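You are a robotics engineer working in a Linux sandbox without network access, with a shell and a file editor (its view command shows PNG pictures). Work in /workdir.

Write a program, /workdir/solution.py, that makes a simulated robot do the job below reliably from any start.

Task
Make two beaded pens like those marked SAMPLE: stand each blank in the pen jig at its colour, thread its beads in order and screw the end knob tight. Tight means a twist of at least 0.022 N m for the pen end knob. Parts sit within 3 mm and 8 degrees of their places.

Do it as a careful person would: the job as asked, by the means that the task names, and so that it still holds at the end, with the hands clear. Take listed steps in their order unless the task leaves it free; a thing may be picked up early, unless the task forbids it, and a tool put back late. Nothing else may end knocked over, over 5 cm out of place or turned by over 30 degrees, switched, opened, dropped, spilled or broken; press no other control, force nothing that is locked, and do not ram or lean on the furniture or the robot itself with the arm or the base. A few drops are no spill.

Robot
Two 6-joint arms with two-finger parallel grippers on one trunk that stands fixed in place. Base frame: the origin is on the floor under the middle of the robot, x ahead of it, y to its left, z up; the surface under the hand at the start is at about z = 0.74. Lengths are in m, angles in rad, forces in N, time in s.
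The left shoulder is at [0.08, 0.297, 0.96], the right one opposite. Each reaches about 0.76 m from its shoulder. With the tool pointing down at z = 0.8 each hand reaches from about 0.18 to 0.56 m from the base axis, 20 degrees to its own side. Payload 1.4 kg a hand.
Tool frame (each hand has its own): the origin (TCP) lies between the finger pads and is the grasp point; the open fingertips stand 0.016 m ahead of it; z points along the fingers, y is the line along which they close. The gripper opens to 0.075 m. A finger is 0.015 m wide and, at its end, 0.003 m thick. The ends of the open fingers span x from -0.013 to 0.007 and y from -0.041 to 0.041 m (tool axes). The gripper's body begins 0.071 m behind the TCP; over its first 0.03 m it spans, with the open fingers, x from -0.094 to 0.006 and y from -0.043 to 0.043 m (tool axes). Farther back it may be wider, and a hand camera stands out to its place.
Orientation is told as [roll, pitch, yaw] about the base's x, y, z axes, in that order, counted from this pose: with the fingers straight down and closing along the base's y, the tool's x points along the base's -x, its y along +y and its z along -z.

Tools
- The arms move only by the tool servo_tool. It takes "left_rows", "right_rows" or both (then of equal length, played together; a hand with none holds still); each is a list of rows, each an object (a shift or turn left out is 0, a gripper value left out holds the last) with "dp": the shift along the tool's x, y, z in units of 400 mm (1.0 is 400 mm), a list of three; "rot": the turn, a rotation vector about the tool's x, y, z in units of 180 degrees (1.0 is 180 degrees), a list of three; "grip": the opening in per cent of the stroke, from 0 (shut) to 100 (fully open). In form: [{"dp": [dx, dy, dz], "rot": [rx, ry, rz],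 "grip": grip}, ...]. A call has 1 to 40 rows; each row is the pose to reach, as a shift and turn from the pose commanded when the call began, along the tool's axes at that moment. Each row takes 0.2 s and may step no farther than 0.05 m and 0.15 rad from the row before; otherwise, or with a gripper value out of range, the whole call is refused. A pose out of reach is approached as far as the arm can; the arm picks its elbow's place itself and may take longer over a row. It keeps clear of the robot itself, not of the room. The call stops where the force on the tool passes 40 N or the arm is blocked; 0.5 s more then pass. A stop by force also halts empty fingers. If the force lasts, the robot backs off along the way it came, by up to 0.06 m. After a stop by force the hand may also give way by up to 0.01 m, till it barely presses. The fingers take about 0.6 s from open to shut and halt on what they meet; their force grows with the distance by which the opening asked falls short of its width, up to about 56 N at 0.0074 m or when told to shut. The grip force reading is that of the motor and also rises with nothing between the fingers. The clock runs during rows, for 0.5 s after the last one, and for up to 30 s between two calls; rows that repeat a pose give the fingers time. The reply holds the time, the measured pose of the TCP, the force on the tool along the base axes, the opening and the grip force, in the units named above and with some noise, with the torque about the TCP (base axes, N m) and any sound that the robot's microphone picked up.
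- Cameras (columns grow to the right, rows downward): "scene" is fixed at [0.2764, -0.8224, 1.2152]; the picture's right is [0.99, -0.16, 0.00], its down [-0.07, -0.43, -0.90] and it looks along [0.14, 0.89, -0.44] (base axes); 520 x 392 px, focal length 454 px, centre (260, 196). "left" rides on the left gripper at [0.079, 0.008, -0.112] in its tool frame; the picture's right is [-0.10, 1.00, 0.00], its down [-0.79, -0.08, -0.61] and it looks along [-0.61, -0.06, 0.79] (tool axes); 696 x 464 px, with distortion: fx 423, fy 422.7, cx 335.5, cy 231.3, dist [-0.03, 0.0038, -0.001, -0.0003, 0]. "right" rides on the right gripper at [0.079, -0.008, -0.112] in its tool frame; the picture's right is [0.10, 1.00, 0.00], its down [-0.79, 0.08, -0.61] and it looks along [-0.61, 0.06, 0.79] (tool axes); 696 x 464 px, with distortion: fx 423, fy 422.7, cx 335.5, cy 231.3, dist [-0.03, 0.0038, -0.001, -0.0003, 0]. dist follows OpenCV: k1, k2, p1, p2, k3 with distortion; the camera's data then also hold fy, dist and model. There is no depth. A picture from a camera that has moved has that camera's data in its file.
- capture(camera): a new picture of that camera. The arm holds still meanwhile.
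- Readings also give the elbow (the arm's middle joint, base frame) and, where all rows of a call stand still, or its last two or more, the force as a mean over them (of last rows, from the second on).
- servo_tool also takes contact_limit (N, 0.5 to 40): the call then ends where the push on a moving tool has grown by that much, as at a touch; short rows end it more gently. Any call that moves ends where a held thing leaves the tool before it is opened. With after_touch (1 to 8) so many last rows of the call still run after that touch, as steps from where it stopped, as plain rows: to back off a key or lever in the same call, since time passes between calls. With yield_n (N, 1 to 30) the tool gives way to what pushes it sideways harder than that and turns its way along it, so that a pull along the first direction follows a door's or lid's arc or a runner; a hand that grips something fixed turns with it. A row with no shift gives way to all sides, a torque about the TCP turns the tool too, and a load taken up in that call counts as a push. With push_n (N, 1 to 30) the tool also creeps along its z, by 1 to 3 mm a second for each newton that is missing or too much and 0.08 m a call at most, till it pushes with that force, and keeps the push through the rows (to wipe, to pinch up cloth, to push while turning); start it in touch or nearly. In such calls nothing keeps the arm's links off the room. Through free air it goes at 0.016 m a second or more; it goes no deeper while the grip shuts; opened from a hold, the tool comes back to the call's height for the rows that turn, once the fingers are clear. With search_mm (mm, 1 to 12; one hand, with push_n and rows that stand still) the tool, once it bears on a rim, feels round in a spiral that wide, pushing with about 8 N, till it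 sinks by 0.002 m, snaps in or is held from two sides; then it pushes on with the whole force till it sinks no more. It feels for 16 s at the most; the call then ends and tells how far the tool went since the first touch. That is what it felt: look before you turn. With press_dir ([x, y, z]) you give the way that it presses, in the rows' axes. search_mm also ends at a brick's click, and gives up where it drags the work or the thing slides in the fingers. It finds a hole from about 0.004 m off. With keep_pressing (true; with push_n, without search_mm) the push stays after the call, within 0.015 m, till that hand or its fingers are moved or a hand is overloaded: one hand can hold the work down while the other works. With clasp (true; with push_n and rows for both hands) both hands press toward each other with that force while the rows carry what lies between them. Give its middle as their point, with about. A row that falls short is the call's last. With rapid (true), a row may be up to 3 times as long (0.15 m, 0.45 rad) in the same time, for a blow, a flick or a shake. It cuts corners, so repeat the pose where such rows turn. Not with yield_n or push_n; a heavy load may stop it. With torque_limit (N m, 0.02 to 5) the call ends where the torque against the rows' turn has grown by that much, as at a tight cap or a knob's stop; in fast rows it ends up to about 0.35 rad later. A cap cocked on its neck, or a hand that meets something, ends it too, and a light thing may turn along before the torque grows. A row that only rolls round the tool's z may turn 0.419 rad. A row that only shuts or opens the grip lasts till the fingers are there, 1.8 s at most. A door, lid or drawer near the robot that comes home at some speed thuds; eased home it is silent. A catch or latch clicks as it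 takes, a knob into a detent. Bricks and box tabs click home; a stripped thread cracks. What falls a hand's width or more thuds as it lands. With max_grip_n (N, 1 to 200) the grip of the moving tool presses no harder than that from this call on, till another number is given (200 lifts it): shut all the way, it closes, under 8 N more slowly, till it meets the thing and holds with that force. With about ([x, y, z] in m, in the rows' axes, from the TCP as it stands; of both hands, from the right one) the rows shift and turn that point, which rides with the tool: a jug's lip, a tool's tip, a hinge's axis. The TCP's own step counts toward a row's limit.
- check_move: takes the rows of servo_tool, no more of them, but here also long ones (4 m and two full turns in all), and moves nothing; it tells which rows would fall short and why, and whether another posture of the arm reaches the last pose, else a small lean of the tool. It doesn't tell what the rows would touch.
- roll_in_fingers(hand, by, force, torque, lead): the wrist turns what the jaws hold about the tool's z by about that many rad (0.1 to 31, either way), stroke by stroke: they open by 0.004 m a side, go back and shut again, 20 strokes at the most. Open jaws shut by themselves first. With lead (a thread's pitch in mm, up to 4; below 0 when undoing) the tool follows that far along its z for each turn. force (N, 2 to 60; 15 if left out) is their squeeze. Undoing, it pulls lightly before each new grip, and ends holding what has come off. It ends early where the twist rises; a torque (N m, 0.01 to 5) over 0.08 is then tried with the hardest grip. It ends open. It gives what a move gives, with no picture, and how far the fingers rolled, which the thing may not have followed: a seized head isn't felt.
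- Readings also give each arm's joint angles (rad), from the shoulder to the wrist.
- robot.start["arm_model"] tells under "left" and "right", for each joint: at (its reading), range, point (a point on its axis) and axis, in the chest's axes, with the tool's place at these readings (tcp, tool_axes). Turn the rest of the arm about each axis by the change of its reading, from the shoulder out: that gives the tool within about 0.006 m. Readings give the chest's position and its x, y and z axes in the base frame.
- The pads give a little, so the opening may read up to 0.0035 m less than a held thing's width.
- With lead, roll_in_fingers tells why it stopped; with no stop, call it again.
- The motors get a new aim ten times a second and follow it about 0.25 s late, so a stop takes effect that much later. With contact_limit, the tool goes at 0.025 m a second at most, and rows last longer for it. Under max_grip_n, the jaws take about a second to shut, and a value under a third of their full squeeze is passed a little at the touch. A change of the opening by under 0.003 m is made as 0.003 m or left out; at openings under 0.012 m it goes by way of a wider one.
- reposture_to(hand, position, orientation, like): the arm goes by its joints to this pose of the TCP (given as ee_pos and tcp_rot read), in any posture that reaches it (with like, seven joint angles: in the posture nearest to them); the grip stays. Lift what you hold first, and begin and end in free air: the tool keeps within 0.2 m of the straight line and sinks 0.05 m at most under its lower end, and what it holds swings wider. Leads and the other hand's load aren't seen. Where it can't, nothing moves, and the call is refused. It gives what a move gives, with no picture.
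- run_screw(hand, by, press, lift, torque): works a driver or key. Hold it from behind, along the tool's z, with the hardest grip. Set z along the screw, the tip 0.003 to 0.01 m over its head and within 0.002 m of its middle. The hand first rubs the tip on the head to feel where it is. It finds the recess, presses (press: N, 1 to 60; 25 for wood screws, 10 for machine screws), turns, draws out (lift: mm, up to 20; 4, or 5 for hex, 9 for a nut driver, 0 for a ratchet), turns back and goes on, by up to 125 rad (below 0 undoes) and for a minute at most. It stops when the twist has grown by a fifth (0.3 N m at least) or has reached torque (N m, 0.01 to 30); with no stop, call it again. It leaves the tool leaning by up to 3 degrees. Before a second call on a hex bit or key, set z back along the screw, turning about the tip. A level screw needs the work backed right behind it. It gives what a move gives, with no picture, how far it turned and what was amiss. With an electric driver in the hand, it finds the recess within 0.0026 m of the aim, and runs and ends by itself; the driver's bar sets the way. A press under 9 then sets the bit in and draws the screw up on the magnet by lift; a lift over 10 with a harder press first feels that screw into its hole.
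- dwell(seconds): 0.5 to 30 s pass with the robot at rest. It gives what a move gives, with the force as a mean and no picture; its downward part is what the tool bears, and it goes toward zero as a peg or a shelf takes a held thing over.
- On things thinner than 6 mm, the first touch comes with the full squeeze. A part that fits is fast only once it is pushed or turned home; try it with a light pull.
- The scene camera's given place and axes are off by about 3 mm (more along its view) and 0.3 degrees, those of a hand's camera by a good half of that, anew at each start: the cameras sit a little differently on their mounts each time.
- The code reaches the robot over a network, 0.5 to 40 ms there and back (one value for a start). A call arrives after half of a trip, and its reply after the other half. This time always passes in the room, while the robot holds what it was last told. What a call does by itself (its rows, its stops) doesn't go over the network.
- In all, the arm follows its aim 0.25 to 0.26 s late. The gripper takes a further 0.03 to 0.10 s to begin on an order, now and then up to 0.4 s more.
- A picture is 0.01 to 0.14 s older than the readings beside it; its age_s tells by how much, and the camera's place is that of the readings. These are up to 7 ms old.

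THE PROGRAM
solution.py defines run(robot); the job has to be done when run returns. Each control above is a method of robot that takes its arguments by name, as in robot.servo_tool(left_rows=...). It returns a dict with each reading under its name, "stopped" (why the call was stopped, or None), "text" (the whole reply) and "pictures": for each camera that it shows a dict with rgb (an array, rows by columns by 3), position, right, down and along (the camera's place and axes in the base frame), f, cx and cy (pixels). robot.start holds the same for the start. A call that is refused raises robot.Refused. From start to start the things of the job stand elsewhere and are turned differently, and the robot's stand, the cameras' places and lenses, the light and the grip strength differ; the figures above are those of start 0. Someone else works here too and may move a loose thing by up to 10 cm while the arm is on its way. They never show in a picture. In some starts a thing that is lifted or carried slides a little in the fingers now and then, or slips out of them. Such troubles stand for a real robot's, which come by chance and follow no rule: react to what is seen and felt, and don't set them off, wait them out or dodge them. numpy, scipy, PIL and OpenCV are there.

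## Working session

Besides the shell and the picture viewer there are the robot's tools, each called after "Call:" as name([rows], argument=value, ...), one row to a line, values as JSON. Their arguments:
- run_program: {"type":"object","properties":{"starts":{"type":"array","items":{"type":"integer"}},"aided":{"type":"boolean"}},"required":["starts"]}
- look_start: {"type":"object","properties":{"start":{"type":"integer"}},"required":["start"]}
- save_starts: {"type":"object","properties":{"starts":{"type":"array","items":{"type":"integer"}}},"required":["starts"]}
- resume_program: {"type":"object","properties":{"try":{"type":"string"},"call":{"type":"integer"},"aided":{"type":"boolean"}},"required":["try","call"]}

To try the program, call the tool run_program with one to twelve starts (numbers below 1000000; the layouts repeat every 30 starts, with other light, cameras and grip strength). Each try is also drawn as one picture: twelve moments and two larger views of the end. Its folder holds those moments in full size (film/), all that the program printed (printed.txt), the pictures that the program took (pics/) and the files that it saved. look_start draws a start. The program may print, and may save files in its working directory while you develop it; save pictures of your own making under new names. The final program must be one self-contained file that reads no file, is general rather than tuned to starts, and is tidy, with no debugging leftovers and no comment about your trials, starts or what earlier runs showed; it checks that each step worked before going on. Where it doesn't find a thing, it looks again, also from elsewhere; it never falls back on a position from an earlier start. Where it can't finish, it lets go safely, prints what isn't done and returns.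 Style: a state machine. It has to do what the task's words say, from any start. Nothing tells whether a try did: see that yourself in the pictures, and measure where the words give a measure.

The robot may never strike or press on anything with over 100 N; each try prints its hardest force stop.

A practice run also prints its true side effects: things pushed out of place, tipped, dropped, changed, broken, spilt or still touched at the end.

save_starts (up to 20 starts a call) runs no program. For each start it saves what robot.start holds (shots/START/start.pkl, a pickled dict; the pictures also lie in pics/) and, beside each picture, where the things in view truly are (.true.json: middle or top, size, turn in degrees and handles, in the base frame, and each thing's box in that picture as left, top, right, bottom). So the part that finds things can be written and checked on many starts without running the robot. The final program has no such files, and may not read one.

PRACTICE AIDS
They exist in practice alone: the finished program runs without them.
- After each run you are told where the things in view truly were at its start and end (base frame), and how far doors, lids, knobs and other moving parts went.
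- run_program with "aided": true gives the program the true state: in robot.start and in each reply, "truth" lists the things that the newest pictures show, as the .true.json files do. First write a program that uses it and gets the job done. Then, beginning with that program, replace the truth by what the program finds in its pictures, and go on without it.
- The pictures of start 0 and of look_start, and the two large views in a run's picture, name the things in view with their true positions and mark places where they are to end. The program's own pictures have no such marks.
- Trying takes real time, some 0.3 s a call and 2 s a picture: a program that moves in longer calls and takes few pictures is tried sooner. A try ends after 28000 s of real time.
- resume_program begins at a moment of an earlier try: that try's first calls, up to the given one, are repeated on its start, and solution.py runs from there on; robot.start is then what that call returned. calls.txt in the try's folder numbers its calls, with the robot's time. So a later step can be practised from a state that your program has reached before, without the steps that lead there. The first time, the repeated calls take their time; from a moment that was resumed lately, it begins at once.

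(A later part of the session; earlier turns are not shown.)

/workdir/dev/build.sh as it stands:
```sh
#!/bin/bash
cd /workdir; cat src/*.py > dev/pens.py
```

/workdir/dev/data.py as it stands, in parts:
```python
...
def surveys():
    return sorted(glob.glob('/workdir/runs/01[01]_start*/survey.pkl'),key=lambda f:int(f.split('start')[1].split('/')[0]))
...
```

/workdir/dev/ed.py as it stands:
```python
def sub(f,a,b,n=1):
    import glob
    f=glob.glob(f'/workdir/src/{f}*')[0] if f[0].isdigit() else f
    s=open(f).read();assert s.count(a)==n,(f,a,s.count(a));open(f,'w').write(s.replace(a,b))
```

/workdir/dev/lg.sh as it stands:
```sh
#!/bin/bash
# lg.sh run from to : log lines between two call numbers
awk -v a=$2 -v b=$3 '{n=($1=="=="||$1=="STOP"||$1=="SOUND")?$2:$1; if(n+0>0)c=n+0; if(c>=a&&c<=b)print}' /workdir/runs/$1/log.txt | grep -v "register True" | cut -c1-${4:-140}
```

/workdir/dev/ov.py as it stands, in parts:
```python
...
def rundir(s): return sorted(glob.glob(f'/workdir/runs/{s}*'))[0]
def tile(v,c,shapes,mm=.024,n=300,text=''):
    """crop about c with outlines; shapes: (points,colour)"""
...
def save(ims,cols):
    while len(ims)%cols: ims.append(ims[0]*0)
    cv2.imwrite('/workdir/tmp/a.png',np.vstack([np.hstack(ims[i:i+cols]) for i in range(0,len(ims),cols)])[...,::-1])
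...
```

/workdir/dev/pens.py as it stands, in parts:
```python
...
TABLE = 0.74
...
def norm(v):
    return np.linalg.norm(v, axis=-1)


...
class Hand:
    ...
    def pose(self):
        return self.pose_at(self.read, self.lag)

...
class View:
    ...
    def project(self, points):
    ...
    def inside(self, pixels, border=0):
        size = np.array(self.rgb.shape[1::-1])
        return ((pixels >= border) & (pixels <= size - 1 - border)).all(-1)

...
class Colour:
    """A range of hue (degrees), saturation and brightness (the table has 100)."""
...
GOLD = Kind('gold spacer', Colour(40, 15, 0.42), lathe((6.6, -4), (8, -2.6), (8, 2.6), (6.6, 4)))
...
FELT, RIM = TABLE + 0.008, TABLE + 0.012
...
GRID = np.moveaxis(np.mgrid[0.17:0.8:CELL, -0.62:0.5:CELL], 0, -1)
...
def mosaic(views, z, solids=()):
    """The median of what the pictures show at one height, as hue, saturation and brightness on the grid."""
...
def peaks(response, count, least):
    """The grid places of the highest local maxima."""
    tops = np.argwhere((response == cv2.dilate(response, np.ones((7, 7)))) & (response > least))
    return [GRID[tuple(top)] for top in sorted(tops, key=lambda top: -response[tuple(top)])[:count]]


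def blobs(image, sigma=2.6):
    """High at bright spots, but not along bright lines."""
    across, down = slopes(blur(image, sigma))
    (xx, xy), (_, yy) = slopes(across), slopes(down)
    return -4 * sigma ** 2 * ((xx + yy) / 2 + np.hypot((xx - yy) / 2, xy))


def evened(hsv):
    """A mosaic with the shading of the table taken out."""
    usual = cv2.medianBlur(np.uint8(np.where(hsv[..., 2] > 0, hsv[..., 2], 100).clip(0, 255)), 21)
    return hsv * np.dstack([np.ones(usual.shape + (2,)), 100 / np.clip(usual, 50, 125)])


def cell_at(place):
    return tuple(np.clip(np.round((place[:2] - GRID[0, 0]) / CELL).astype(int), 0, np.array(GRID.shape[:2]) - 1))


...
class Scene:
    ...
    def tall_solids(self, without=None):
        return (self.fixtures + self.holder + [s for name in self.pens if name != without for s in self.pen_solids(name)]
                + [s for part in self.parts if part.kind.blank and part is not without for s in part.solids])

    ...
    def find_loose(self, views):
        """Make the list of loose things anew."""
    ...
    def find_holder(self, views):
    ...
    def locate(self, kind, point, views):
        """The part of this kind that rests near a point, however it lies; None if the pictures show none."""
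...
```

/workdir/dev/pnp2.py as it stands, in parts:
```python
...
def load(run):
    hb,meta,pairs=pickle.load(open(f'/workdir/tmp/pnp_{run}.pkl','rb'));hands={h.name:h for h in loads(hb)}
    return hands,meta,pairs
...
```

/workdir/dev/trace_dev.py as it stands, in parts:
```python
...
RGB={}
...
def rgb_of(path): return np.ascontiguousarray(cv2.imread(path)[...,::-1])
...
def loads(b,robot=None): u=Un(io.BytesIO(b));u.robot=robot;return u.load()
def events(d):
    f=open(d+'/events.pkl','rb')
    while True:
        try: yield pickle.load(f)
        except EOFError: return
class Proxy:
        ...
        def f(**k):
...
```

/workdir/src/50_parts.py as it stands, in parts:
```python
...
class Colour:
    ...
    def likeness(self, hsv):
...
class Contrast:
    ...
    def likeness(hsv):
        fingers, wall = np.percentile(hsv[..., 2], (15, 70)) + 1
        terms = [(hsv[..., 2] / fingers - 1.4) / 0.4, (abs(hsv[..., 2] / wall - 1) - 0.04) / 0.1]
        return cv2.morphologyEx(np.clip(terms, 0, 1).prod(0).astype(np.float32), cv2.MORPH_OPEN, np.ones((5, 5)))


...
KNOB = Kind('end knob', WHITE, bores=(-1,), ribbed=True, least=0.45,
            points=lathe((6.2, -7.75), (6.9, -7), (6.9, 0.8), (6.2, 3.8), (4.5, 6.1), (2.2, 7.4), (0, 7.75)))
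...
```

View /workdir/tmp/a.png

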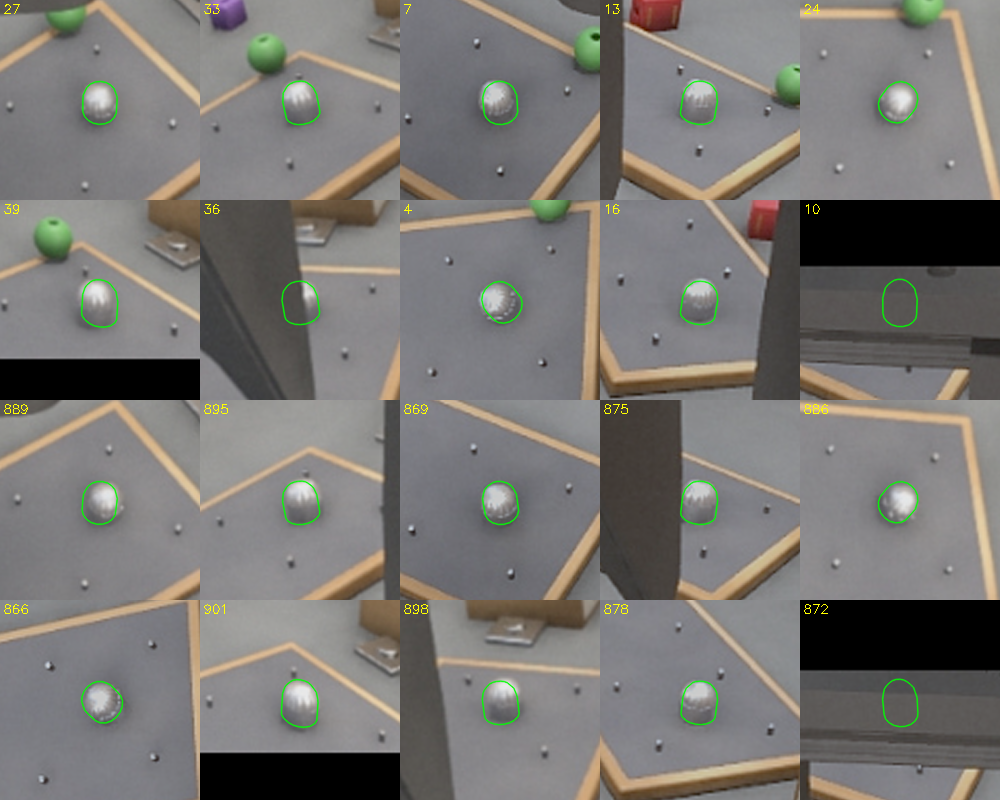

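```bash
cd /workdir; cat > tmp/t21.py <<'EOF'
import sys;sys.path.insert(0,'/workdir/dev')
from ov import *
run=rundir('043_start36');ims=[]
for c,st,name,b,r in events(run):
    if name=='find_loose':
        (s,views),k=loads(b)
        s.holder, s.boards, s.clutter, s.parts = [], [], [], []
        s.find_holder(views)
        low = mosaic(views, RIM, s.tall_solids())
        layers = [evened(layer) for layer in (low, mosaic(views, TABLE + 0.006, s.tall_solids()))]
        resp=np.max([blobs(KNOB.colour.likeness(layer)) for layer in layers], 0)
        p=np.array([.472,.014,.756]);i,j=cell_at(p)
        print(c,'resp at knob %.2f'%resp[i-4:i+5,j-4:j+5].max(),[round(float(resp[cell_at(q)]),2) for q in peaks(resp,30,.1)])
        row=[cv2.cvtColor(np.uint8(np.clip(x,0,255)),cv2.COLOR_GRAY2RGB)[::-1,::-1] for x in (layers[0][...,2],KNOB.colour.likeness(layers[0])*255,resp*500)]
        ims.append(np.hstack(row))
        if c>=905: break
cv2.imwrite('tmp/b.png',np.vstack(ims))
EOF
python tmp/t21.py; sed -n 1,110p src/50_parts.py
```

```text
43 resp at knob 0.22 [1.18, 1.03, 0.96, 0.79, 0.65, 0.65, 0.63, 0.63, 0.6, 0.59, 0.59, 0.55, 0.47, 0.43, 0.43, 0.31, 0.27, 0.24, 0.23, 0.23, 0.23, 0.22, 0.22, 0.22, 0.21, 0.2, 0.18, 0.18, 0.18, 0.17]
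905 resp at knob 0.11 [1.02, 0.83, 0.63, 0.61, 0.57, 0.53, 0.52, 0.51, 0.49, 0.48, 0.41, 0.35, 0.34, 0.32, 0.31, 0.25, 0.24, 0.21, 0.18, 0.18, 0.18, 0.17, 0.15, 0.13, 0.12, 0.12, 0.11, 0.11, 0.11]
# ---------------------------------------------------------------- parts and their outlines

@dataclass(frozen=True)
class Colour:
    """A range of hue (degrees), saturation and brightness (the table has 100)."""
    hue: float
    spread: float
    pale: float
    vivid: float = 2.0
    dark: float = 22.0
    bright: float = 999.0
    bleaches: bool = False      # in strong light it shows as white

    def likeness(self, hsv):
        off = abs((hsv[..., 0] - self.hue + 180) % 360 - 180)
        terms = [(self.spread - off) / (0.4 * self.spread), (hsv[..., 1] - self.pale) / (0.03 + 0.25 * abs(self.pale)),
                 (self.vivid - hsv[..., 1]) / 0.06, (hsv[..., 2] - self.dark) / (1 + 0.25 * self.dark),
                 (self.bright - hsv[..., 2]) / (0.3 * self.bright)]
        glare = [(hsv[..., 2] - 135) / 30, (0.2 - hsv[..., 1]) / 0.06]
        return np.maximum(np.clip(terms, 0, 1).prod(0), self.bleaches * np.clip(glare, 0, 1).prod(0)).astype(np.float32)


class Contrast:
    """Stands in for the colour of a colourless part in a hand: lighter than the fingers and unlike the wall behind."""

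    @staticmethod
    def likeness(hsv):
        fingers, wall = np.percentile(hsv[..., 2], (15, 70)) + 1
        terms = [(hsv[..., 2] / fingers - 1.4) / 0.4, (abs(hsv[..., 2] / wall - 1) - 0.04) / 0.1]
        return cv2.morphologyEx(np.clip(terms, 0, 1).prod(0).astype(np.float32), cv2.MORPH_OPEN, np.ones((5, 5)))


def lathe(*profile):
    """Points of a solid of revolution from pairs of radius and height in mm."""
    turns = np.arange(18) * 20 * DEG
    return np.array([(r * math.cos(a), r * math.sin(a), z) for r, z in profile for a in turns]) * [1.008 * MM, 1.008 * MM, MM]


def block(size, bevel):
    corners = np.array(list(itertools.product((-0.5, 0.5), repeat=3)))
    return np.vstack([corners * (np.array(size) - 2 * bevel * (1 - face)) for face in np.eye(3)]) * MM


@dataclass(eq=False)
class Kind:
    """A sort of part: its colour and the points whose hull is its shape, with z along its bore."""
    name: str
    colour: Colour
    points: np.ndarray
    bores: tuple = (-1, 1)      # the ends at which a hole shows
    square: bool = False        # it has to be gripped by opposite faces
    cut: tuple = ()             # the ends at which the shape merely leaves off
    ribbed: bool = False        # it has a ribbed dome
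    blank: bool = False
    least: float = 0.55         # a poorer fit than this shows something else

    @property
    def size(self):
        return np.ptp(self.points, axis=0)

    @property
    def middle(self):
        return self.points.min(0) + self.size / 2

    @property
    def height(self):
        return self.size[2]

    @property
    def radius(self):
        return norm(self.points[:, :2]).max()

    def unsteadiness(self, rotations):
        """From 0 where the part lies on a face or on its side to 1 where it needs something to lean on."""
        up = rotations[:, 2]
        steady = (up ** 4).sum(1) if self.square else up[:, 2] ** 4 + (1 - up[:, 2] ** 2) ** 2
        upside_down = np.maximum(-up[:, 2] - 0.2, 0) * (len(self.bores) == 1)
        return np.sqrt(np.maximum(2 - 2 * steady, 0)) * (self.points is not BALL) * (1 + 2 * self.ribbed) + 10 * upside_down


BALL = lathe(*[(math.sqrt(81 - z * z), z) for z in (-8, -6.2, -3.4, 0, 3.4, 6.2, 8)])
CUBE = block((15, 15, 15), 0.7)
PINK, TEAL = Colour(345, 22, 0.2), Colour(178, 30, 0.2)
WOOD, BRASS = Colour(30, 14, 0.28), Colour(44, 22, 0.16)
WHITE, BLACK, ANY_COLOUR = Colour(0, 999, -1, 0.18, 106), Colour(0, 999, -1, 0.38, 0, 70), Colour(0, 999, -1, dark=-1)
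GOLD = Kind('gold spacer', Colour(40, 15, 0.42), lathe((6.6, -4), (8, -2.6), (8, 2.6), (6.6, 4)))
KNOB = Kind('end knob', WHITE, bores=(-1,), ribbed=True, least=0.45,
            points=lathe((6.2, -7.75), (6.9, -7), (6.9, 0.8), (6.2, 3.8), (4.5, 6.1), (2.2, 7.4), (0, 7.75)))
CREAM = Kind('cream ball', Colour(48, 34, 0.055, 0.34, 65, bleaches=True), BALL)
DAISY = Kind('yellow daisy', Colour(52, 19, 0.24), lathe((9, -5), (10.1, -3.8), (10.1, 3.8), (9, 5)))
BARREL = Kind('white barrel', WHITE, lathe((5, -10.5), (6.6, -6.5), (7.4, -2.2), (7.4, 2.2), (6.6, 6.5), (5, 10.5)))
BOOK = Kind('red book', Colour(0, 14, 0.48), block((17.8, 11.8, 21.8), 0.7), square=True)
BEADS = [GOLD, CREAM, DAISY, BARREL, BOOK,
         Kind('pink ball', Colour(340, 19, 0.2, 0.68), BALL),
         Kind('green ball', Colour(116, 36, 0.2), BALL),
         Kind('blue ball', Colour(218, 24, 0.3), BALL),
         Kind('purple cube', Colour(270, 26, 0.26), CUBE, square=True),
         Kind('orange cube', Colour(24, 12, 0.5), CUBE, square=True)]
PALE = (CREAM, BARREL, KNOB)
LOOKALIKES = [PALE, (GOLD, DAISY)]
# A blank's origin is the middle of its barrel.
BLANK_FOOT, BLANK_COLLAR, BLANK_TIP = -0.049, 0.039, 0.115
BLANKS = {name: Kind(f'{name} blank', colour, lathe((6, -35), (6, 35)), bores=(), blank=True)
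          for name, colour in (('pink', PINK), ('teal', TEAL))}
ROD, ROD_MIDDLE = Kind('rod', BRASS, lathe((1.5, -38), (1.5, 38)), bores=()), 0.077 * UP
RINGS = {name: Kind(f'{name} ring', colour, lathe((14, 0)), bores=())
         for name, colour in (('pink', Colour(328, 44, 0.08)), ('teal', TEAL))}
HOLDER = Kind('blank holder', WOOD, block((120, 60, 40), 0), bores=())
BOARD = Kind('bead board', Colour(36, 24, 0.16), block((180, 95, 12), 0), bores=())
```

View /workdir/tmp/b.png

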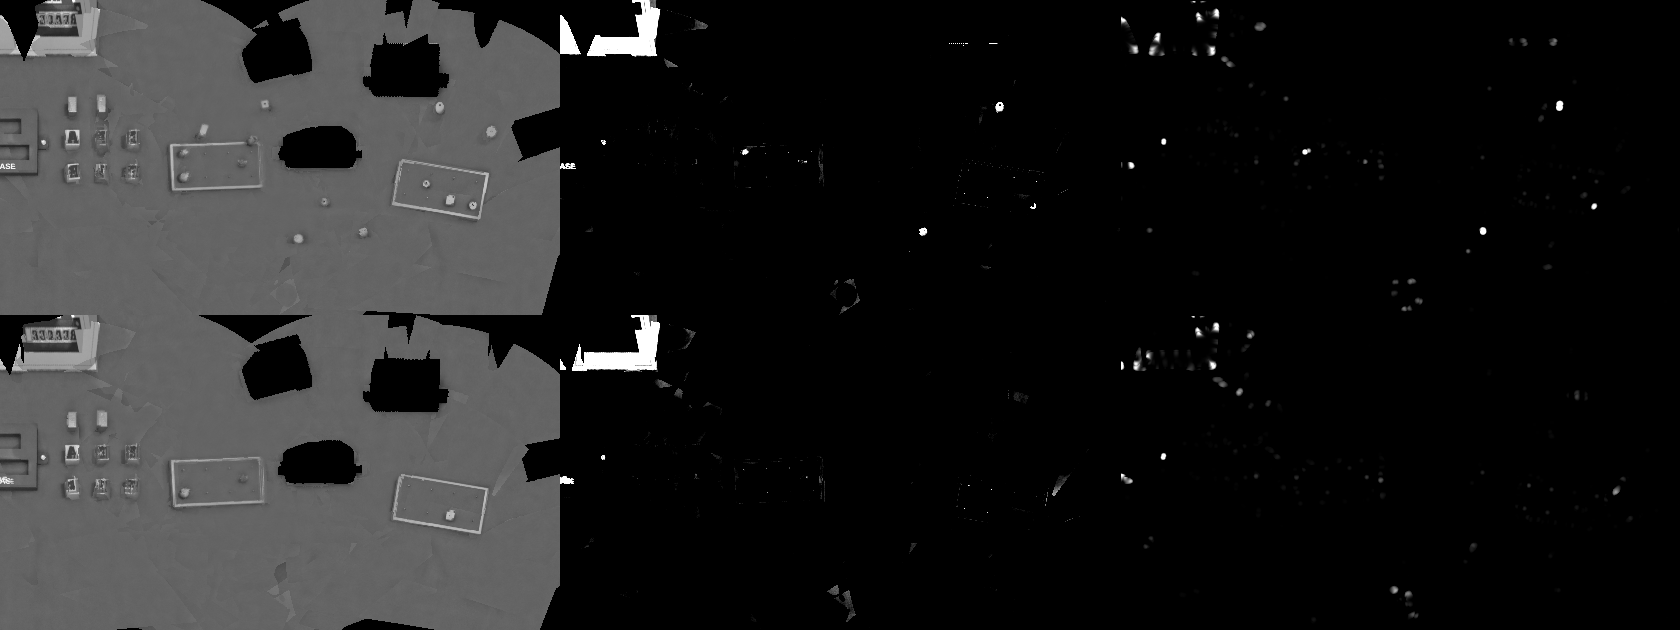

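```bash
cd /workdir; ls -d runs/*/v | wc -l; ls -d runs/*/v | tr '\n' ' '; du -sh runs; ls dev; cat > tmp/t22.py <<'EOF'
import sys;sys.path.insert(0,'/workdir/dev')
from ov import *
out=[]
for run in sorted(glob.glob('/workdir/runs/0[34]*')):
    if not os.path.exists(run+'/events.pkl') or not os.path.exists(run+'/v'): continue
    n=0
    try:
      for c,st,name,b,r in events(run):
        if name=='find_loose':
            n+=1
            if n>2: break
            out.append((run,c,b))
    except Exception as e: print(run,repr(e))
pickle.dump(out,open('/workdir/tmp/surveys.pkl','wb'));print(len(out),[(r.split('/')[-1][1:],c) for r,c,b in out])
EOF
python tmp/t22.py
```

```text
60
runs/021_start0/v runs/022_start0/v runs/023_start0/v runs/025_start0/v runs/025_start1/v runs/025_start2/v runs/025_start3/v runs/026_start1/v runs/026_start10/v runs/026_start13/v runs/026_start16/v runs/026_start17/v runs/026_start18/v runs/026_start2/v runs/026_start20/v runs/026_start22/v runs/026_start28/v runs/026_start5/v runs/026_start8/v runs/027_start10/v runs/027_start18/v runs/027_start20/v runs/027_start22/v runs/027_start28/v runs/028_start3/v runs/028_start4/v runs/028_start7/v runs/028_start9/v runs/029_start9/v runs/030_start9/v runs/031_start9/v runs/032_start9/v runs/033_start9/v runs/034_start9/v runs/035_start30/v runs/035_start31/v runs/035_start33/v runs/035_start35/v runs/035_start37/v runs/035_start48/v runs/038_start60/v runs/038_start67/v runs/039_start61/v runs/039_start62/v runs/039_start63/v runs/039_start65/v runs/039_start70/v runs/039_start76/v runs/039_start78/v runs/039_start97/v runs/041_start41/v runs/041_start47/v runs/041_start50/v runs/041_start52/v runs/043_start36/v runs/043_start42/v runs/043_start43/v runs/043_start44/v runs/043_start45/v runs/043_start49/v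 7.4G	runs
__pycache__
base.py
build.sh
collect2.py
crop.py
data.py
ed.py
errs.py
errs2.py
go.sh
kfit.py
knobset.py
lg.sh
m.py
mont.py
ov.py
pens.py
picks.py
pnp.py
pnp2.py
recon.py
reheld.py
sfm.py
sfm2.py
sfm2show.py
tfix.py
tknob.py
tloc.py
tlook.py
tloose.py
tplan.py
tplan2.py
tplan3.py
trace_dev.py
trod.py
tscene.py
tside.py
why.py
xp.py
44 [('35_start30', 43), ('35_start31', 43), ('35_start31', 197), ('35_start33', 43), ('35_start33', 393), ('35_start35', 43), ('35_start35', 481), ('35_start37', 43), ('35_start37', 103), ('35_start48', 43), ('35_start48', 181), ('38_start60', 43), ('38_start60', 618), ('38_start67', 43), ('38_start67', 817), ('39_start61', 43), ('39_start62', 43), ('39_start63', 43), ('39_start63', 646), ('39_start65', 43), ('39_start65', 933), ('39_start70', 43), ('39_start76', 43), ('39_start76', 621), ('39_start78', 43), ('39_start78', 206), ('39_start97', 43), ('39_start97', 788), ('41_start41', 43), ('41_start47', 43), ('41_start50', 43), ('41_start50', 163), ('41_start52', 43), ('41_start52', 691), ('43_start36', 43), ('43_start36', 905), ('43_start42', 43), ('43_start42', 421), ('43_start43', 43), ('43_start44', 43), ('43_start45', 43), ('43_start45', 787), ('43_start49', 43), ('43_start49', 228)]
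```

```bash
cd /workdir; cat > tmp/t23.py <<'EOF'
import sys;sys.path.insert(0,'/workdir/dev')
from ov import *
S=pickle.load(open('/workdir/tmp/surveys.pkl','rb'))
res=[]
for run,c,b in S:
    (s,views),k=loads(b)
    s.holder, s.boards, s.clutter, s.parts = [], [], [], []
    s.find_holder(views)
    tr={}
    for v in views:
        for t in v.truth: tr[t['name']]=t
    layers=[evened(mosaic(views,z,s.tall_solids())) for z in (TABLE+.006,RIM,FELT+.012)]
    res.append((run.split('/')[-1],c,[np.float16(l) for l in layers],[(t['name'],t['centre'],t['tilt']) for t in tr.values()]))
    rgb_of.cache_clear();RGB.clear()
pickle.dump(res,open('/workdir/tmp/layers.pkl','wb'))
print(res[0][3])
EOF
time python tmp/t23.py
```

```text
[('pink pen blank', [0.628, 0.148, 0.827], 0), ('cream ball bead', [0.507, -0.273, 0.756], 0), ('gold spacer bead', [0.447, -0.168, 0.752], 0), ('red book bead', [0.427, 0.199, 0.759], 0), ('pink ball bead', [0.433, 0.034, 0.748], 0), ('teal pen blank', [0.606, 0.204, 0.827], 0), ('purple cube bead', [0.431, 0.153, 0.755], 0), ('yellow daisy bead', [0.397, -0.357, 0.745], 0), ('white barrel bead', [0.39, -0.192, 0.75], 0), ('green ball bead', [0.623, 0.038, 0.748], 0), ('pen end knob', [0.383, 0.149, 0.756], 0), ('blue ball bead', [0.375, 0.24, 0.756], 0), ('letter l block', [0.453, 0.395, 0.752], 0), ('letter r block', [0.453, 0.455, 0.752], 0), ('letter f block', [0.453, 0.335, 0.752], 0), ('letter e block', [0.52, 0.395, 0.752], 0), ('orange cube bead', [0.459, -0.273, 0.755], 0), ('bead board', [0.405, 0.174, 0.746], 0)]
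real	2m42.264s
user	2m34.950s
sys	0m10.904s
```

```bash
cd /workdir; cat > tmp/t24.py <<'EOF'
import sys;sys.path.insert(0,'/workdir/dev')
from ov import *
import trace_dev
trace_dev.rgb_of=lambda p:np.zeros(1)
S=pickle.load(open('/workdir/tmp/surveys.pkl','rb'));L=pickle.load(open('/workdir/tmp/layers.pkl','rb'))
out=[]
for (run,c,b),(r,c2,layers,_) in zip(S,L):
    (s,views),k=loads(b);tr=[]
    for v in views[::-1]:
        for t in v.truth:
            if all(n!=t['name'] or norm(np.array(p)-t['centre'])>.008 for n,p,_ in tr): tr.append((t['name'],t['centre'],t['tilt']))
    out.append((r,c,layers,tr))
pickle.dump(out,open('/workdir/tmp/layers.pkl','wb'))
P=np.array([p for r,c,l,tr in out for n,p,_ in tr if ('bead' in n and 'board' not in n or 'knob' in n) and p[2]<.78]);print(P.min(0)*1e3,P.max(0)*1e3)
EOF
python tmp/t24.py; cat > tmp/t25.py <<'EOF'
import sys;sys.path.insert(0,'/workdir/dev')
from ov import *
L=pickle.load(open('/workdir/tmp/layers.pkl','rb'))
def rank(resp,p,least):
    pk=peaks(resp,60,least)
    for i,q in enumerate(pk):
        if norm(q-p[:2])<.007: return i,round(float(resp[cell_at(q)]),2)
    return 99,0
SH=Colour(0,999,-1,0.18,96)
near=norm(GRID-[0.08,0.3])<.68; near|=norm(GRID-[0.08,-0.3])<.68
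def shine(l): return (np.clip((l[...,2]-100)/35,-.5,1)*(l[...,2]>0)*np.clip((0.18-l[...,1])/.06,0,1)).astype(np.float32)
V={'old':lambda ls:np.max([blobs(KNOB.colour.likeness(l)) for l in ls[:2]],0),
   '3':lambda ls:np.max([blobs(KNOB.colour.likeness(l)) for l in ls],0),
   'shine':lambda ls:np.max([blobs(shine(l)) for l in ls],0),
   'shine2':lambda ls:np.max([blobs(shine(l)) for l in ls[1:]],0)}
rows=[]
for r,c,ls,tr in L:
    ls=[np.float32(l) for l in ls];R={k:f(ls) for k,f in V.items()}
    for n,p,t in tr:
        if 'knob' in n and p[2]<.78: rows.append((r[1:],c,p,t,[rank(x,np.array(p),.05) for x in R.values()]))
rows.sort(key=lambda x:x[4][0][1])
for x in rows[:22]: print(*x)
print(len(rows))
for i,k in enumerate(V): print(k,sorted(x[4][i][1] for x in rows)[:5],sorted(x[4][i][0] for x in rows)[-5:])
EOF
python tmp/t25.py
```

```text
[ 269. -509.  744.] [663. 312. 759.]
35_start37 103 [0.527, 0.231, 0.756] 0 [(99, 0), (3, 1.08), (3, 1.12), (3, 1.12)]
43_start36 43 [0.492, 0.135, 0.756] 0 [(99, 0), (2, 1.12), (3, 1.17), (3, 1.17)]
43_start36 43 [0.472, 0.015, 0.756] 0 [(99, 0), (0, 1.2), (1, 1.23), (1, 1.23)]
43_start36 905 [0.472, 0.013, 0.756] 0 [(99, 0), (0, 1.17), (0, 1.25), (0, 1.25)]
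43_start43 43 [0.336, -0.044, 0.756] 0 [(99, 0), (2, 1.08), (1, 1.3), (1, 1.3)]
41_start41 43 [0.387, 0.231, 0.756] 0 [(23, 0.25), (4, 0.89), (6, 0.86), (6, 0.86)]
43_start45 43 [0.458, 0.202, 0.756] 0 [(12, 0.28), (3, 0.99), (2, 1.11), (2, 1.11)]
41_start50 163 [0.324, 0.078, 0.756] 0 [(17, 0.31), (0, 1.05), (0, 1.29), (0, 1.29)]
41_start41 43 [0.349, 0.134, 0.756] 0 [(14, 0.34), (3, 1.04), (2, 1.21), (2, 1.21)]
41_start50 43 [0.324, 0.078, 0.756] 0 [(13, 0.36), (1, 1.1), (1, 1.31), (0, 1.31)]
41_start47 43 [0.418, 0.074, 0.756] 0 [(8, 0.43), (2, 1.16), (2, 1.31), (2, 1.31)]
35_start31 43 [0.389, 0.086, 0.756] 0 [(21, 0.46), (1, 1.1), (1, 1.2), (1, 1.2)]
35_start33 43 [0.374, 0.062, 0.756] 0 [(10, 0.47), (1, 1.16), (2, 1.17), (2, 1.17)]
39_start61 43 [0.389, 0.086, 0.756] 0 [(9, 0.48), (1, 1.13), (0, 1.32), (0, 1.32)]
38_start60 43 [0.423, 0.244, 0.756] 0 [(8, 0.5), (2, 1.07), (3, 1.18), (3, 1.18)]
35_start33 393 [0.374, 0.062, 0.756] 0 [(10, 0.51), (1, 1.14), (2, 1.15), (2, 1.15)]
43_start49 228 [0.459, 0.047, 0.756] 0 [(6, 0.57), (0, 1.21), (4, 1.24), (3, 1.24)]
35_start31 197 [0.389, 0.086, 0.756] 0 [(11, 0.61), (0, 1.16), (0, 1.25), (0, 1.25)]
43_start45 787 [0.495, 0.302, 0.756] 0 [(4, 0.63), (2, 0.96), (2, 1.13), (2, 1.13)]
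35_start48 43 [0.403, 0.151, 0.756] 0 [(6, 0.65), (1, 1.09), (0, 1.31), (0, 1.31)]
35_start30 43 [0.423, 0.244, 0.756] 0 [(3, 0.66), (2, 1.09), (2, 1.33), (2, 1.33)]
35_start37 103 [0.44, 0.171, 0.756] 0 [(4, 0.67), (2, 1.12), (2, 1.21), (2, 1.21)]
86
old [0, 0, 0, 0, 0] [99, 99, 99, 99, 99]
3 [0.89, 0.96, 0.99, 1.03, 1.04] [3, 3, 3, 3, 4]
shine [0.86, 1.07, 1.09, 1.11, 1.11] [3, 3, 3, 4, 6]
shine2 [0.86, 1.07, 1.09, 1.11, 1.11] [3, 3, 3, 3, 6]
```

```bash
cd /workdir; cat > tmp/t25.py <<'EOF'
import sys;sys.path.insert(0,'/workdir/dev')
from ov import *
L=pickle.load(open('/workdir/tmp/layers.pkl','rb'))
def rank(resp,p,least):
    pk=peaks(resp,60,least)
    for i,q in enumerate(pk):
        if norm(q-p[:2])<.009: return i,round(float(resp[cell_at(q)]),2)
    return 99,0
for kind in BEADS:
  rows=[]
  for r,c,ls,tr in L:
    b=[blobs(kind.colour.likeness(np.float32(l))) for l in ls];R=[np.max(b[:2],0),np.max(b,0)]
    for n,p,t in tr:
        if kind.name in n and p[2]<.78: rows.append((r[1:],c,p,t,[rank(x,np.array(p),.05) for x in R]))
  print(kind.name,len(rows))
  for i in range(2): print('  ',sorted(x[4][i][1] for x in rows)[:6],sorted(x[4][i][0] for x in rows)[-6:])
  rows.sort(key=lambda x:x[4][1][1]);print('     ',*rows[0]);print('     ',*rows[1])
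EOF
python tmp/t25.py
```

```text
gold spacer 107
   [0.12, 0.16, 0.18, 0.33, 0.39, 0.46] [8, 8, 8, 9, 14, 16]
   [0.12, 0.16, 0.18, 0.33, 0.39, 0.46] [10, 11, 12, 13, 15, 20]
      39_start65 43 [0.416, -0.276, 0.744] 0 [(14, 0.12), (15, 0.12)]
      39_start65 933 [0.416, -0.276, 0.744] 0 [(9, 0.16), (11, 0.16)]
cream ball 33
   [0, 0.51, 0.79, 0.81, 0.82, 0.83] [2, 2, 2, 3, 19, 99]
   [0, 0.51, 0.79, 0.82, 0.83, 0.85] [3, 3, 4, 4, 25, 99]
      43_start49 43 [0.54, -0.396, 0.756] 0 [(99, 0), (99, 0)]
      43_start49 228 [0.54, -0.396, 0.756] 0 [(19, 0.51), (25, 0.51)]
yellow daisy 35
   [0, 0, 0, 0, 0.65, 0.75] [4, 6, 99, 99, 99, 99]
   [0, 0, 0, 0, 0, 0] [99, 99, 99, 99, 99, 99]
      35_start37 103 [0.438, -0.369, 0.745] 0 [(3, 0.9), (99, 0)]
      35_start48 181 [0.56, -0.349, 0.745] 0 [(99, 0), (99, 0)]
white barrel 35
   [0.77, 0.78, 0.78, 0.79, 0.82, 0.86] [2, 2, 3, 3, 3, 4]
   [0.77, 0.86, 0.9, 0.92, 0.95, 0.97] [3, 3, 3, 4, 4, 4]
      35_start48 181 [0.46, -0.145, 0.747] 85 [(3, 0.77), (3, 0.77)]
      39_start78 206 [0.46, -0.145, 0.747] 85 [(4, 0.86), (4, 0.86)]
red book 34
   [0, 0, 0, 0, 0.33, 0.38] [0, 1, 99, 99, 99, 99]
   [0, 0, 0.72, 0.78, 0.79, 0.83] [0, 0, 0, 0, 99, 99]
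      35_start35 43 [0.498, 0.12, 0.749] 90 [(99, 0), (99, 0)]
      39_start65 43 [0.498, 0.12, 0.749] 90 [(99, 0), (99, 0)]
pink ball 36
   [0, 0.97, 0.98, 0.98, 1.0, 1.0] [0, 0, 0, 0, 0, 99]
   [0, 0.97, 0.98, 0.98, 1.0, 1.02] [0, 0, 0, 0, 0, 99]
      41_start41 43 [0.521, 0.101, 0.748] 0 [(99, 0), (99, 0)]
      43_start43 43 [0.484, -0.004, 0.748] 0 [(0, 0.97), (0, 0.97)]
green ball 40
   [0, 0, 0, 0, 0.75, 0.81] [0, 0, 99, 99, 99, 99]
   [0, 0, 0, 0, 0.75, 0.81] [0, 0, 99, 99, 99, 99]
      35_start30 43 [0.623, 0.038, 0.748] 0 [(99, 0), (99, 0)]
      41_start41 43 [0.532, 0.045, 0.748] 0 [(99, 0), (99, 0)]
blue ball 44
   [0.95, 0.95, 0.95, 1.0, 1.01, 1.01] [0, 0, 0, 0, 0, 0]
   [0.95, 0.95, 1.0, 1.01, 1.01, 1.02] [0, 0, 0, 0, 0, 0]
      43_start43 43 [0.344, 0.048, 0.756] 0 [(0, 0.95), (0, 0.95)]
      43_start44 43 [0.444, 0.308, 0.756] 0 [(0, 0.95), (0, 0.95)]
purple cube 35
   [0.74, 0.77, 0.79, 0.81, 0.83, 0.84] [0, 0, 0, 0, 0, 0]
   [0.74, 0.77, 0.81, 0.84, 0.87, 0.9] [0, 0, 0, 0, 0, 1]
      43_start43 43 [0.631, -0.092, 0.747] 0 [(0, 0.74), (1, 0.74)]
      39_start76 43 [0.598, 0.059, 0.747] 0 [(0, 0.77), (0, 0.77)]
orange cube 44
   [0.67, 0.67, 0.77, 0.88, 0.88, 0.9] [0, 0, 0, 0, 0, 0]
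   [0.67, 0.67, 0.77, 0.88, 0.9, 0.9] [0, 0, 0, 0, 0, 0]
      43_start49 43 [0.483, -0.39, 0.755] 0 [(0, 0.67), (0, 0.67)]
      43_start49 228 [0.483, -0.39, 0.755] 0 [(0, 0.67), (0, 0.67)]
```

```bash
cd /workdir; cat dev/ed.py; python - <<'EOF'
import sys;sys.path.insert(0,'dev')
from ed import sub
sub('60','''        layers = [evened(layer) for layer in (low, mosaic(views, TABLE + 0.006, self.tall_solids()))]
''','''        layers = [evened(layer) for layer in (low, *(mosaic(views, z, self.tall_solids()) for z in (TABLE + 0.006, FELT + 0.012)))]
''')
sub('60','''for layer in layers], 0)
            for place in peaks(response, 18 if kind in (GOLD, KNOB) else 10, 0.18):''','''for layer in layers[:2 + (kind is KNOB)]], 0)
            for place in peaks(response, 18 if kind is GOLD else 10, 0.18):''')
EOF
sh dev/build.sh; cat > dev/tsurvey.py <<'EOF'
import sys;sys.path.insert(0,'/workdir/dev')
from ov import *
S=pickle.load(open('/workdir/tmp/surveys.pkl','rb'));part,of=int(sys.argv[1]),int(sys.argv[2]);only=sys.argv[3:]
for run,c,b in S[part::of]:
    tag=f"{run.split('/')[-1][1:]}:{c}"
    if only and not any(o in tag for o in only): continue
    (s,views),k=loads(b);tr=[];t0=time.time()
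    for v in views[::-1]:
        for t in v.truth:
            if all(n!=t['name'] or norm(np.array(p)-t['centre'])>.008 for n,p,_ in tr): tr.append((t['name'],np.array(t['centre']),t['tilt']))
    tr=[t for t in tr if ('bead' in t[0] and 'board' not in t[0] or 'knob' in t[0]) and t[1][2]<.78]
    s.find_loose(views);parts=[p for p in s.parts if not p.kind.blank];msg=[]
    for n,p,t in tr:
        m=[q for q in parts if norm(q.pose.p-p)<.012]
        if not m: msg.append(f'MISS {n} {np.round(p*1e3).astype(int).tolist()} T{t}')
        elif m[0].kind.name not in n: msg.append(f'{n} as {m[0].kind.name} q{m[0].quality:.2f}')
        elif m[0].quality<.9: msg.append(f'weak {n} q{m[0].quality:.2f}')
    ph=[q for q in parts if all(norm(q.pose.p-p)>.012 for n,p,t in tr)]
    print(tag,'%.0fs'%(time.time()-t0),'; '.join(msg),'| phantoms',' '.join(f'{q.kind.name.split()[0]}{q.quality:.2f}' for q in ph),flush=True)
    rgb_of.cache_clear();RGB.clear()
EOF
(python dev/tsurvey.py 0 2 > tmp/s0.txt 2>&1 &  python dev/tsurvey.py 1 2 > tmp/s1.txt 2>&1; wait); sort tmp/s0.txt tmp/s1.txt
```

```text
def sub(f,a,b,n=1):
    import glob
    f=glob.glob(f'/workdir/src/{f}*')[0] if f[0].isdigit() else f
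    s=open(f).read();assert s.count(a)==n,(f,a,s.count(a));open(f,'w').write(s.replace(a,b))
35_start30:43 20s  | phantoms gold0.95 gold0.90 gold0.75 yellow0.71
35_start31:197 21s weak pen end knob q0.82 | phantoms gold0.92 gold0.86 gold0.81 gold0.79 gold0.78 end0.77 end0.61
35_start31:43 21s  | phantoms gold0.83 gold0.80 yellow0.74 end0.62
35_start33:393 18s  | phantoms gold0.80 yellow0.75 yellow0.75 gold0.74 end0.61 end0.53
35_start33:43 21s  | phantoms yellow0.81 gold0.78 gold0.72
35_start35:43 21s  | phantoms yellow0.83 yellow0.77 gold0.77 gold0.73 end0.65 end0.60 end0.46
35_start35:481 18s  | phantoms yellow0.81 yellow0.80 yellow0.78 yellow0.72 end0.63
35_start37:103 20s  | phantoms yellow0.79 yellow0.75 yellow0.71
35_start37:43 20s  | phantoms gold0.83 gold0.79 yellow0.77 gold0.73 red0.71 end0.63
35_start48:181 21s weak pen end knob q0.87 | phantoms yellow0.97 yellow0.85 yellow0.77 yellow0.73 end0.66
35_start48:43 21s weak pen end knob q0.86 | phantoms yellow0.88 yellow0.84 gold0.77 gold0.75 end0.68 end0.62
38_start60:43 21s  | phantoms gold0.89 gold0.85 yellow0.82 gold0.79 gold0.78
38_start60:618 15s  | phantoms gold0.92 gold0.77 yellow0.76 gold0.73 yellow0.72
38_start67:43 19s  | phantoms yellow0.80 yellow0.80 yellow0.79 yellow0.79
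38_start67:817 14s  | phantoms gold0.87 yellow0.81 yellow0.79 yellow0.73 end0.60
39_start61:43 21s weak pen end knob q0.90 | phantoms gold0.88 yellow0.83 gold0.82 gold0.81 end0.59 end0.57
39_start62:43 22s  | phantoms gold0.96 yellow0.86 yellow0.85 yellow0.76 gold0.72 end0.61 end0.58 end0.57
39_start63:43 21s  | phantoms gold0.73 gold0.72 gold0.71 end0.47
39_start63:646 15s  | phantoms gold0.79 yellow0.72 gold0.72 end0.60 end0.52
39_start65:43 21s  | phantoms yellow0.76 gold0.76 yellow0.75 gold0.74 end0.51
39_start65:933 17s gold spacer bead as yellow daisy q0.81 | phantoms yellow0.86 gold0.73 end0.79 end0.60 end0.56
39_start70:43 20s  | phantoms gold0.84 yellow0.83 gold0.82 gold0.80 white0.79
39_start76:43 20s  | phantoms gold0.80 gold0.80 yellow0.78 yellow0.73 end0.58
39_start76:621 16s  | phantoms yellow0.86 yellow0.82 gold0.75 yellow0.73 end0.55 end0.54
39_start78:206 21s  | phantoms gold0.86 gold0.80 gold0.78 end0.58 end0.58 end0.57
39_start78:43 22s  | phantoms yellow0.74 yellow0.72 end0.63 end0.46
39_start97:43 20s  | phantoms yellow0.80 yellow0.75 yellow0.72 yellow0.71 end0.61
39_start97:788 18s  | phantoms yellow0.81 yellow0.78 yellow0.70 yellow0.70 end0.71
41_start41:43 21s  | phantoms gold0.98 gold0.86 gold0.77
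41_start47:43 20s  | phantoms gold0.73 yellow0.72 gold0.71 end0.66
41_start50:163 21s weak pen end knob q0.89 | phantoms gold0.78 gold0.77 end0.48
41_start50:43 23s  | phantoms gold0.90 gold0.80 end0.83 end0.50
41_start52:43 23s  | phantoms yellow0.91 gold0.86 yellow0.84 end0.72
41_start52:691 17s  | phantoms yellow0.88 yellow0.87 gold0.84 end0.58
43_start36:43 22s  | phantoms yellow0.79 gold0.78 end0.68 end0.54
43_start36:905 16s  | phantoms gold0.85 gold0.78 yellow0.76 end0.70 end0.63 end0.56
43_start42:421 18s  | phantoms gold0.80 yellow0.78 gold0.77 yellow0.75 end0.57
43_start42:43 22s  | phantoms gold0.83 gold0.77 gold0.71
43_start43:43 21s  | phantoms gold0.88 yellow0.86 yellow0.78 end0.66
43_start44:43 20s  | phantoms gold0.76 yellow0.75
43_start45:43 20s  | phantoms gold0.80 gold0.79 gold0.77 end0.51
43_start45:787 18s weak red book bead q0.87; weak pen end knob q0.85; gold spacer bead as cream ball q1.16; MISS gold spacer bead [364, -16, 748] T90 | phantoms gold0.81 gold0.79 gold0.78
43_start49:228 20s cream ball bead as white barrel q1.31; yellow daisy bead as cream ball q0.71 | phantoms gold0.81 gold0.73 end0.67 end0.52
43_start49:43 20s cream ball bead as white barrel q0.83; gold spacer bead as white barrel q1.17; yellow daisy bead as end knob q0.63 | phantoms gold0.80 gold0.79 yellow0.77 yellow0.74 end0.65
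```

```bash
cd /workdir; sh dev/lg.sh 043_start49 130 330 130 | grep -v "follow_\|settle\|find_tip\|find_marks" | head -70; echo; sh dev/lg.sh 043_start42 735 800 220 | head -40
```

```text
== 131 stand ('teal', -1) t167 real181
   144 shows_part teal -1 True
== 144 inspect ('pink', 0) t184 real195
   152 locate cream ball q1.14 at[ 405.4 -157.5  751.9] tilt0 e[-134.6  238.5   -4.1] T0
   152 locate white barrel q1.68 at[ 404.5 -158.6  750.6] tilt0 e[-0.5  0.4  0.6] T0
   152 locate end knob None
== 152 inspect ('pink', 0) t196 real203
   160 locate cream ball None
   160 locate white barrel None
   160 locate end knob q1.59 at[458.8  46.9 755.3] tilt0 e[-0.2 -0.1 -0.7] T0
== 160 inspect ('pink', 0) t210 real210
   168 locate cream ball None
   168 locate white barrel None
   168 locate end knob None
   174 locate cream ball None
   174 locate white barrel None
   174 locate end knob None
inspect: the white barrel is no longer where it was
== 174 recover ('pink', 0) t235 real225
   183 shows_part pink -1 True
== 183 survey ('pink', 0) t254 real237
   228 find_loose None
== 228 inspect ('teal', 0) t289 real284
   236 locate purple cube q1.71 at[506.8  46.5 753.7] tilt0 e[-0.2 -0.5 -1.3] T0
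== 236 pick ('teal', 0) t318 real297
   grasp right 0/30 g14 z4>16/30
   250 grip 14.6 F15.0 z755.4
== 252 thread ('teal', 0) t338 real310
   274 shows_part teal 0 True
== 274 inspect ('teal', 1) t361 real332
   282 locate gold spacer q1.89 at[ 428.1 -195.9  743.2] tilt0 e[ 0.1 -0.9 -0.8] T0
   282 locate yellow daisy q1.04 at[ 427.7 -196.2  742.8] tilt0 e[ 44.7 214.8  -2.2] T0
== 282 inspect ('teal', 1) t373 real339
   288 locate gold spacer q1.94 at[ 424.  -481.3  744.7] tilt0 e[-1.  -2.3  0.7] T0
   288 locate yellow daisy q1.13 at[ 423.6 -482.8  743.1] tilt0 e[ 40.6 -71.8  -1.9] T0
== 288 inspect ('teal', 1) t382 real344
   294 locate gold spacer q1.16 at[ 484.5 -352.   745.1] tilt0 e[ 2.5 -8.  -6.9] T0
   294 locate yellow daisy None
== 294 inspect ('teal', 1) t390 real349
   302 locate gold spacer None
   302 locate yellow daisy None
   308 locate gold spacer None
   308 locate yellow daisy None
== 308 inspect ('teal', 1) t412 real362
   314 locate gold spacer None
   314 locate yellow daisy None
   320 locate gold spacer None
   320 locate yellow daisy None
== 320 inspect ('teal', 1) t427 real372
inspect: no yellow daisy is in view
== 320 recover ('teal', 1) t427 real372

   735 follow_held n2 q1.73 seen0.54 loc[ 2.2 -0.1  9.8] tilt0.5 e[-0.6  1.6  0.9] T1
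   735 find_tip q1.33 d[-0.4  1.2  0. ] at[494.5  -4.9 910. ] foot[-0.1 -2.8 11.2]
   740 settle n5 miss[-0.5 -0.   0.3]
   742 follow_held n2 q1.90 seen0.53 loc[2.2 0.  9.7] tilt0.0 e[-1.2  1.   0.7] T0
   742 find_tip q1.35 d[-0.4  0.6  0. ] at[494.2  -4.3 910. ] foot[-0.4 -0.7  5.9]
   745 follow_held n2 q1.78 seen0.55 loc[2.2 0.1 9.7] tilt0.4 e[-1.4  1.6 -0.2] T1
   745 find_tip q1.21 d[ 0.9 -1.3  0. ] at[495.1  -5.6 910. ] foot[-0.5  1.3 -2. ]
   749 find_marks pink ball q1.66 seen0.94 d[ 1.3 -0.7  0.3] at[495.9  -5.3 896.2] foot[ 1.1  1.4 12.1]
   754 find_marks pink ball q1.70 seen0.92 d[0.2 0.1 3.6] at[494.8  -5.2 903.4] foot[ 1.   1.4 12.1]
== 757 tighten ('pink', 6) t891 real775
   762 find_marks pink blank q1.32 seen1.00 d[-0.2 -0.8  0. ] at[494.7  -6.9 795. ]
   766 settle n3 miss[-0.6  0.1 -0.9]
   767 grip 10.8 F25.3 z802.2
   775 find_marks pink ball q0.69 seen0.76 d[-0.1  0.8  0.3] at[494.8  -5.4 915.1]
   TEXT 776 right hand out of reach, approached as far as the arm can: row 1 (row 1: the arm would meet the other arm; short by 0.01 m and 0.0 rad)
   777 find_marks pink ball q0.67 seen0.77 d[-0.1  0.8  0.4] at[494.8  -5.4 915.2]
tighten: row 1 steps farther than a row can; nothing moved
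== 778 recover ('pink', 6) t915 real801
   TEXT 780 left hand out of reach, approached as far as the arm can: row 1 (row 1: the arm would meet the other arm; short by 0.005 m and 0.0 rad)
recover: the left hand was stopped: it fell short
== 780 recover ('pink', 6) t917 real802
== 781 survey ('pink', 6) t919 real803
```

```bash
cd /workdir; sh dev/lg.sh 043_start49 321 420 130 | grep -v "follow_\|settle\|find_tip\|find_marks" | head -30; cat > tmp/t26.py <<'EOF'
import sys;sys.path.insert(0,'/workdir/dev')
from ov import *
S=pickle.load(open('/workdir/tmp/surveys.pkl','rb'));ims=[]
for run,c,b in S:
    if 'start49' in run and c==43:
        (s,views),k=loads(b)
        p=np.array([.44,-.42,.745])
        vs=sorted(views,key=lambda v:norm(v.camera.p-p))
        ims+=[tile(v,p,[],.13,300) for v in vs if v.inside(v.project(p))][:8]
save(ims,4)
EOF
rm -f tmp/a.png; python tmp/t26.py
```

```text
   331 shows_part teal 0 True
== 331 survey ('teal', 1) t445 real381
   376 find_loose None
== 376 inspect ('teal', 1) t480 real427
   384 locate gold spacer None
   384 locate yellow daisy q1.98 at[ 382.9 -413.1  745.1] tilt0 e[-0.1 -2.1  0.1] T0
== 384 pick ('teal', 1) t507 real439
   grasp right -20/25 g14 z3>16/25
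   394 grip 20.2 F15.4 z749.2
== 396 thread ('teal', 1) t519 real447
   417 shows_part teal 1 True
== 417 inspect ('teal', 2) t540 real465
```

View /workdir/tmp/a.png

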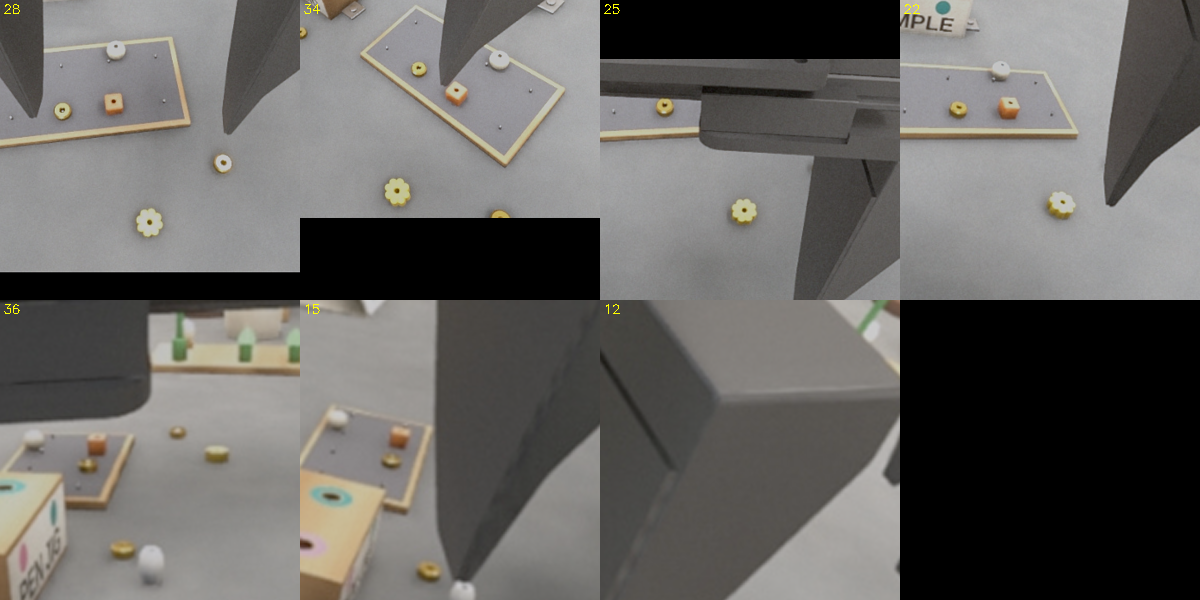

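```bash
cd /workdir; cat > tmp/t27.py <<'EOF'
import sys;sys.path.insert(0,'/workdir/dev')
from ov import *
import collections
part=int(sys.argv[1])
for run in sorted(glob.glob('/workdir/runs/039*')+glob.glob('/workdir/runs/04[13]*'))[part::2]:
    G=collections.defaultdict(list)
    for c,st,name,b,r in events(run):
        if name=='locate': G[c].append((b,r))
    for c,L in G.items():
        (s,k,p,vs),_=loads(L[0][0])
        if k not in PALE+(GOLD,DAISY): continue
        old=[loads(r) for b,r in L];t0=time.time()
        new=[s.locate(kk,p,vs) for kk in ((GOLD,DAISY) if k in PALE else PALE)]
        new=[x for x in new if x];old=[x for x in old if x]
        if new:
            t=min((t for v in vs for t in v.truth),key=lambda t:norm(np.array(t['centre'])-p))
            mo=max([x.claim for x in old]+[0]);mn=max(x.claim for x in new)
            if mn>mo-.45: print(run[-11:],c,len(vs),t['name'],'%.0f'%(norm(np.array(t['centre'])-p)*1e3),'old',[(x.kind.name,round(float(x.quality),2)) for x in old],'new',[(x.kind.name,round(float(x.quality),2)) for x in new],flush=True)
        rgb_of.cache_clear();RGB.clear()
EOF
time (python tmp/t27.py 0 > tmp/s0.txt 2>&1 &  python tmp/t27.py 1 > tmp/s1.txt 2>&1; wait); sort tmp/s0.txt tmp/s1.txt | cut -c1-230
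```

```text
043_start49 168 2 gold spacer bead 8 old [] new [('gold spacer', 2.01), ('yellow daisy', 1.13)]
043_start49 174 4 gold spacer bead 8 old [] new [('gold spacer', 2.02), ('yellow daisy', 1.1)]
real	0m53.152s
user	1m25.603s
sys	0m2.144s
```

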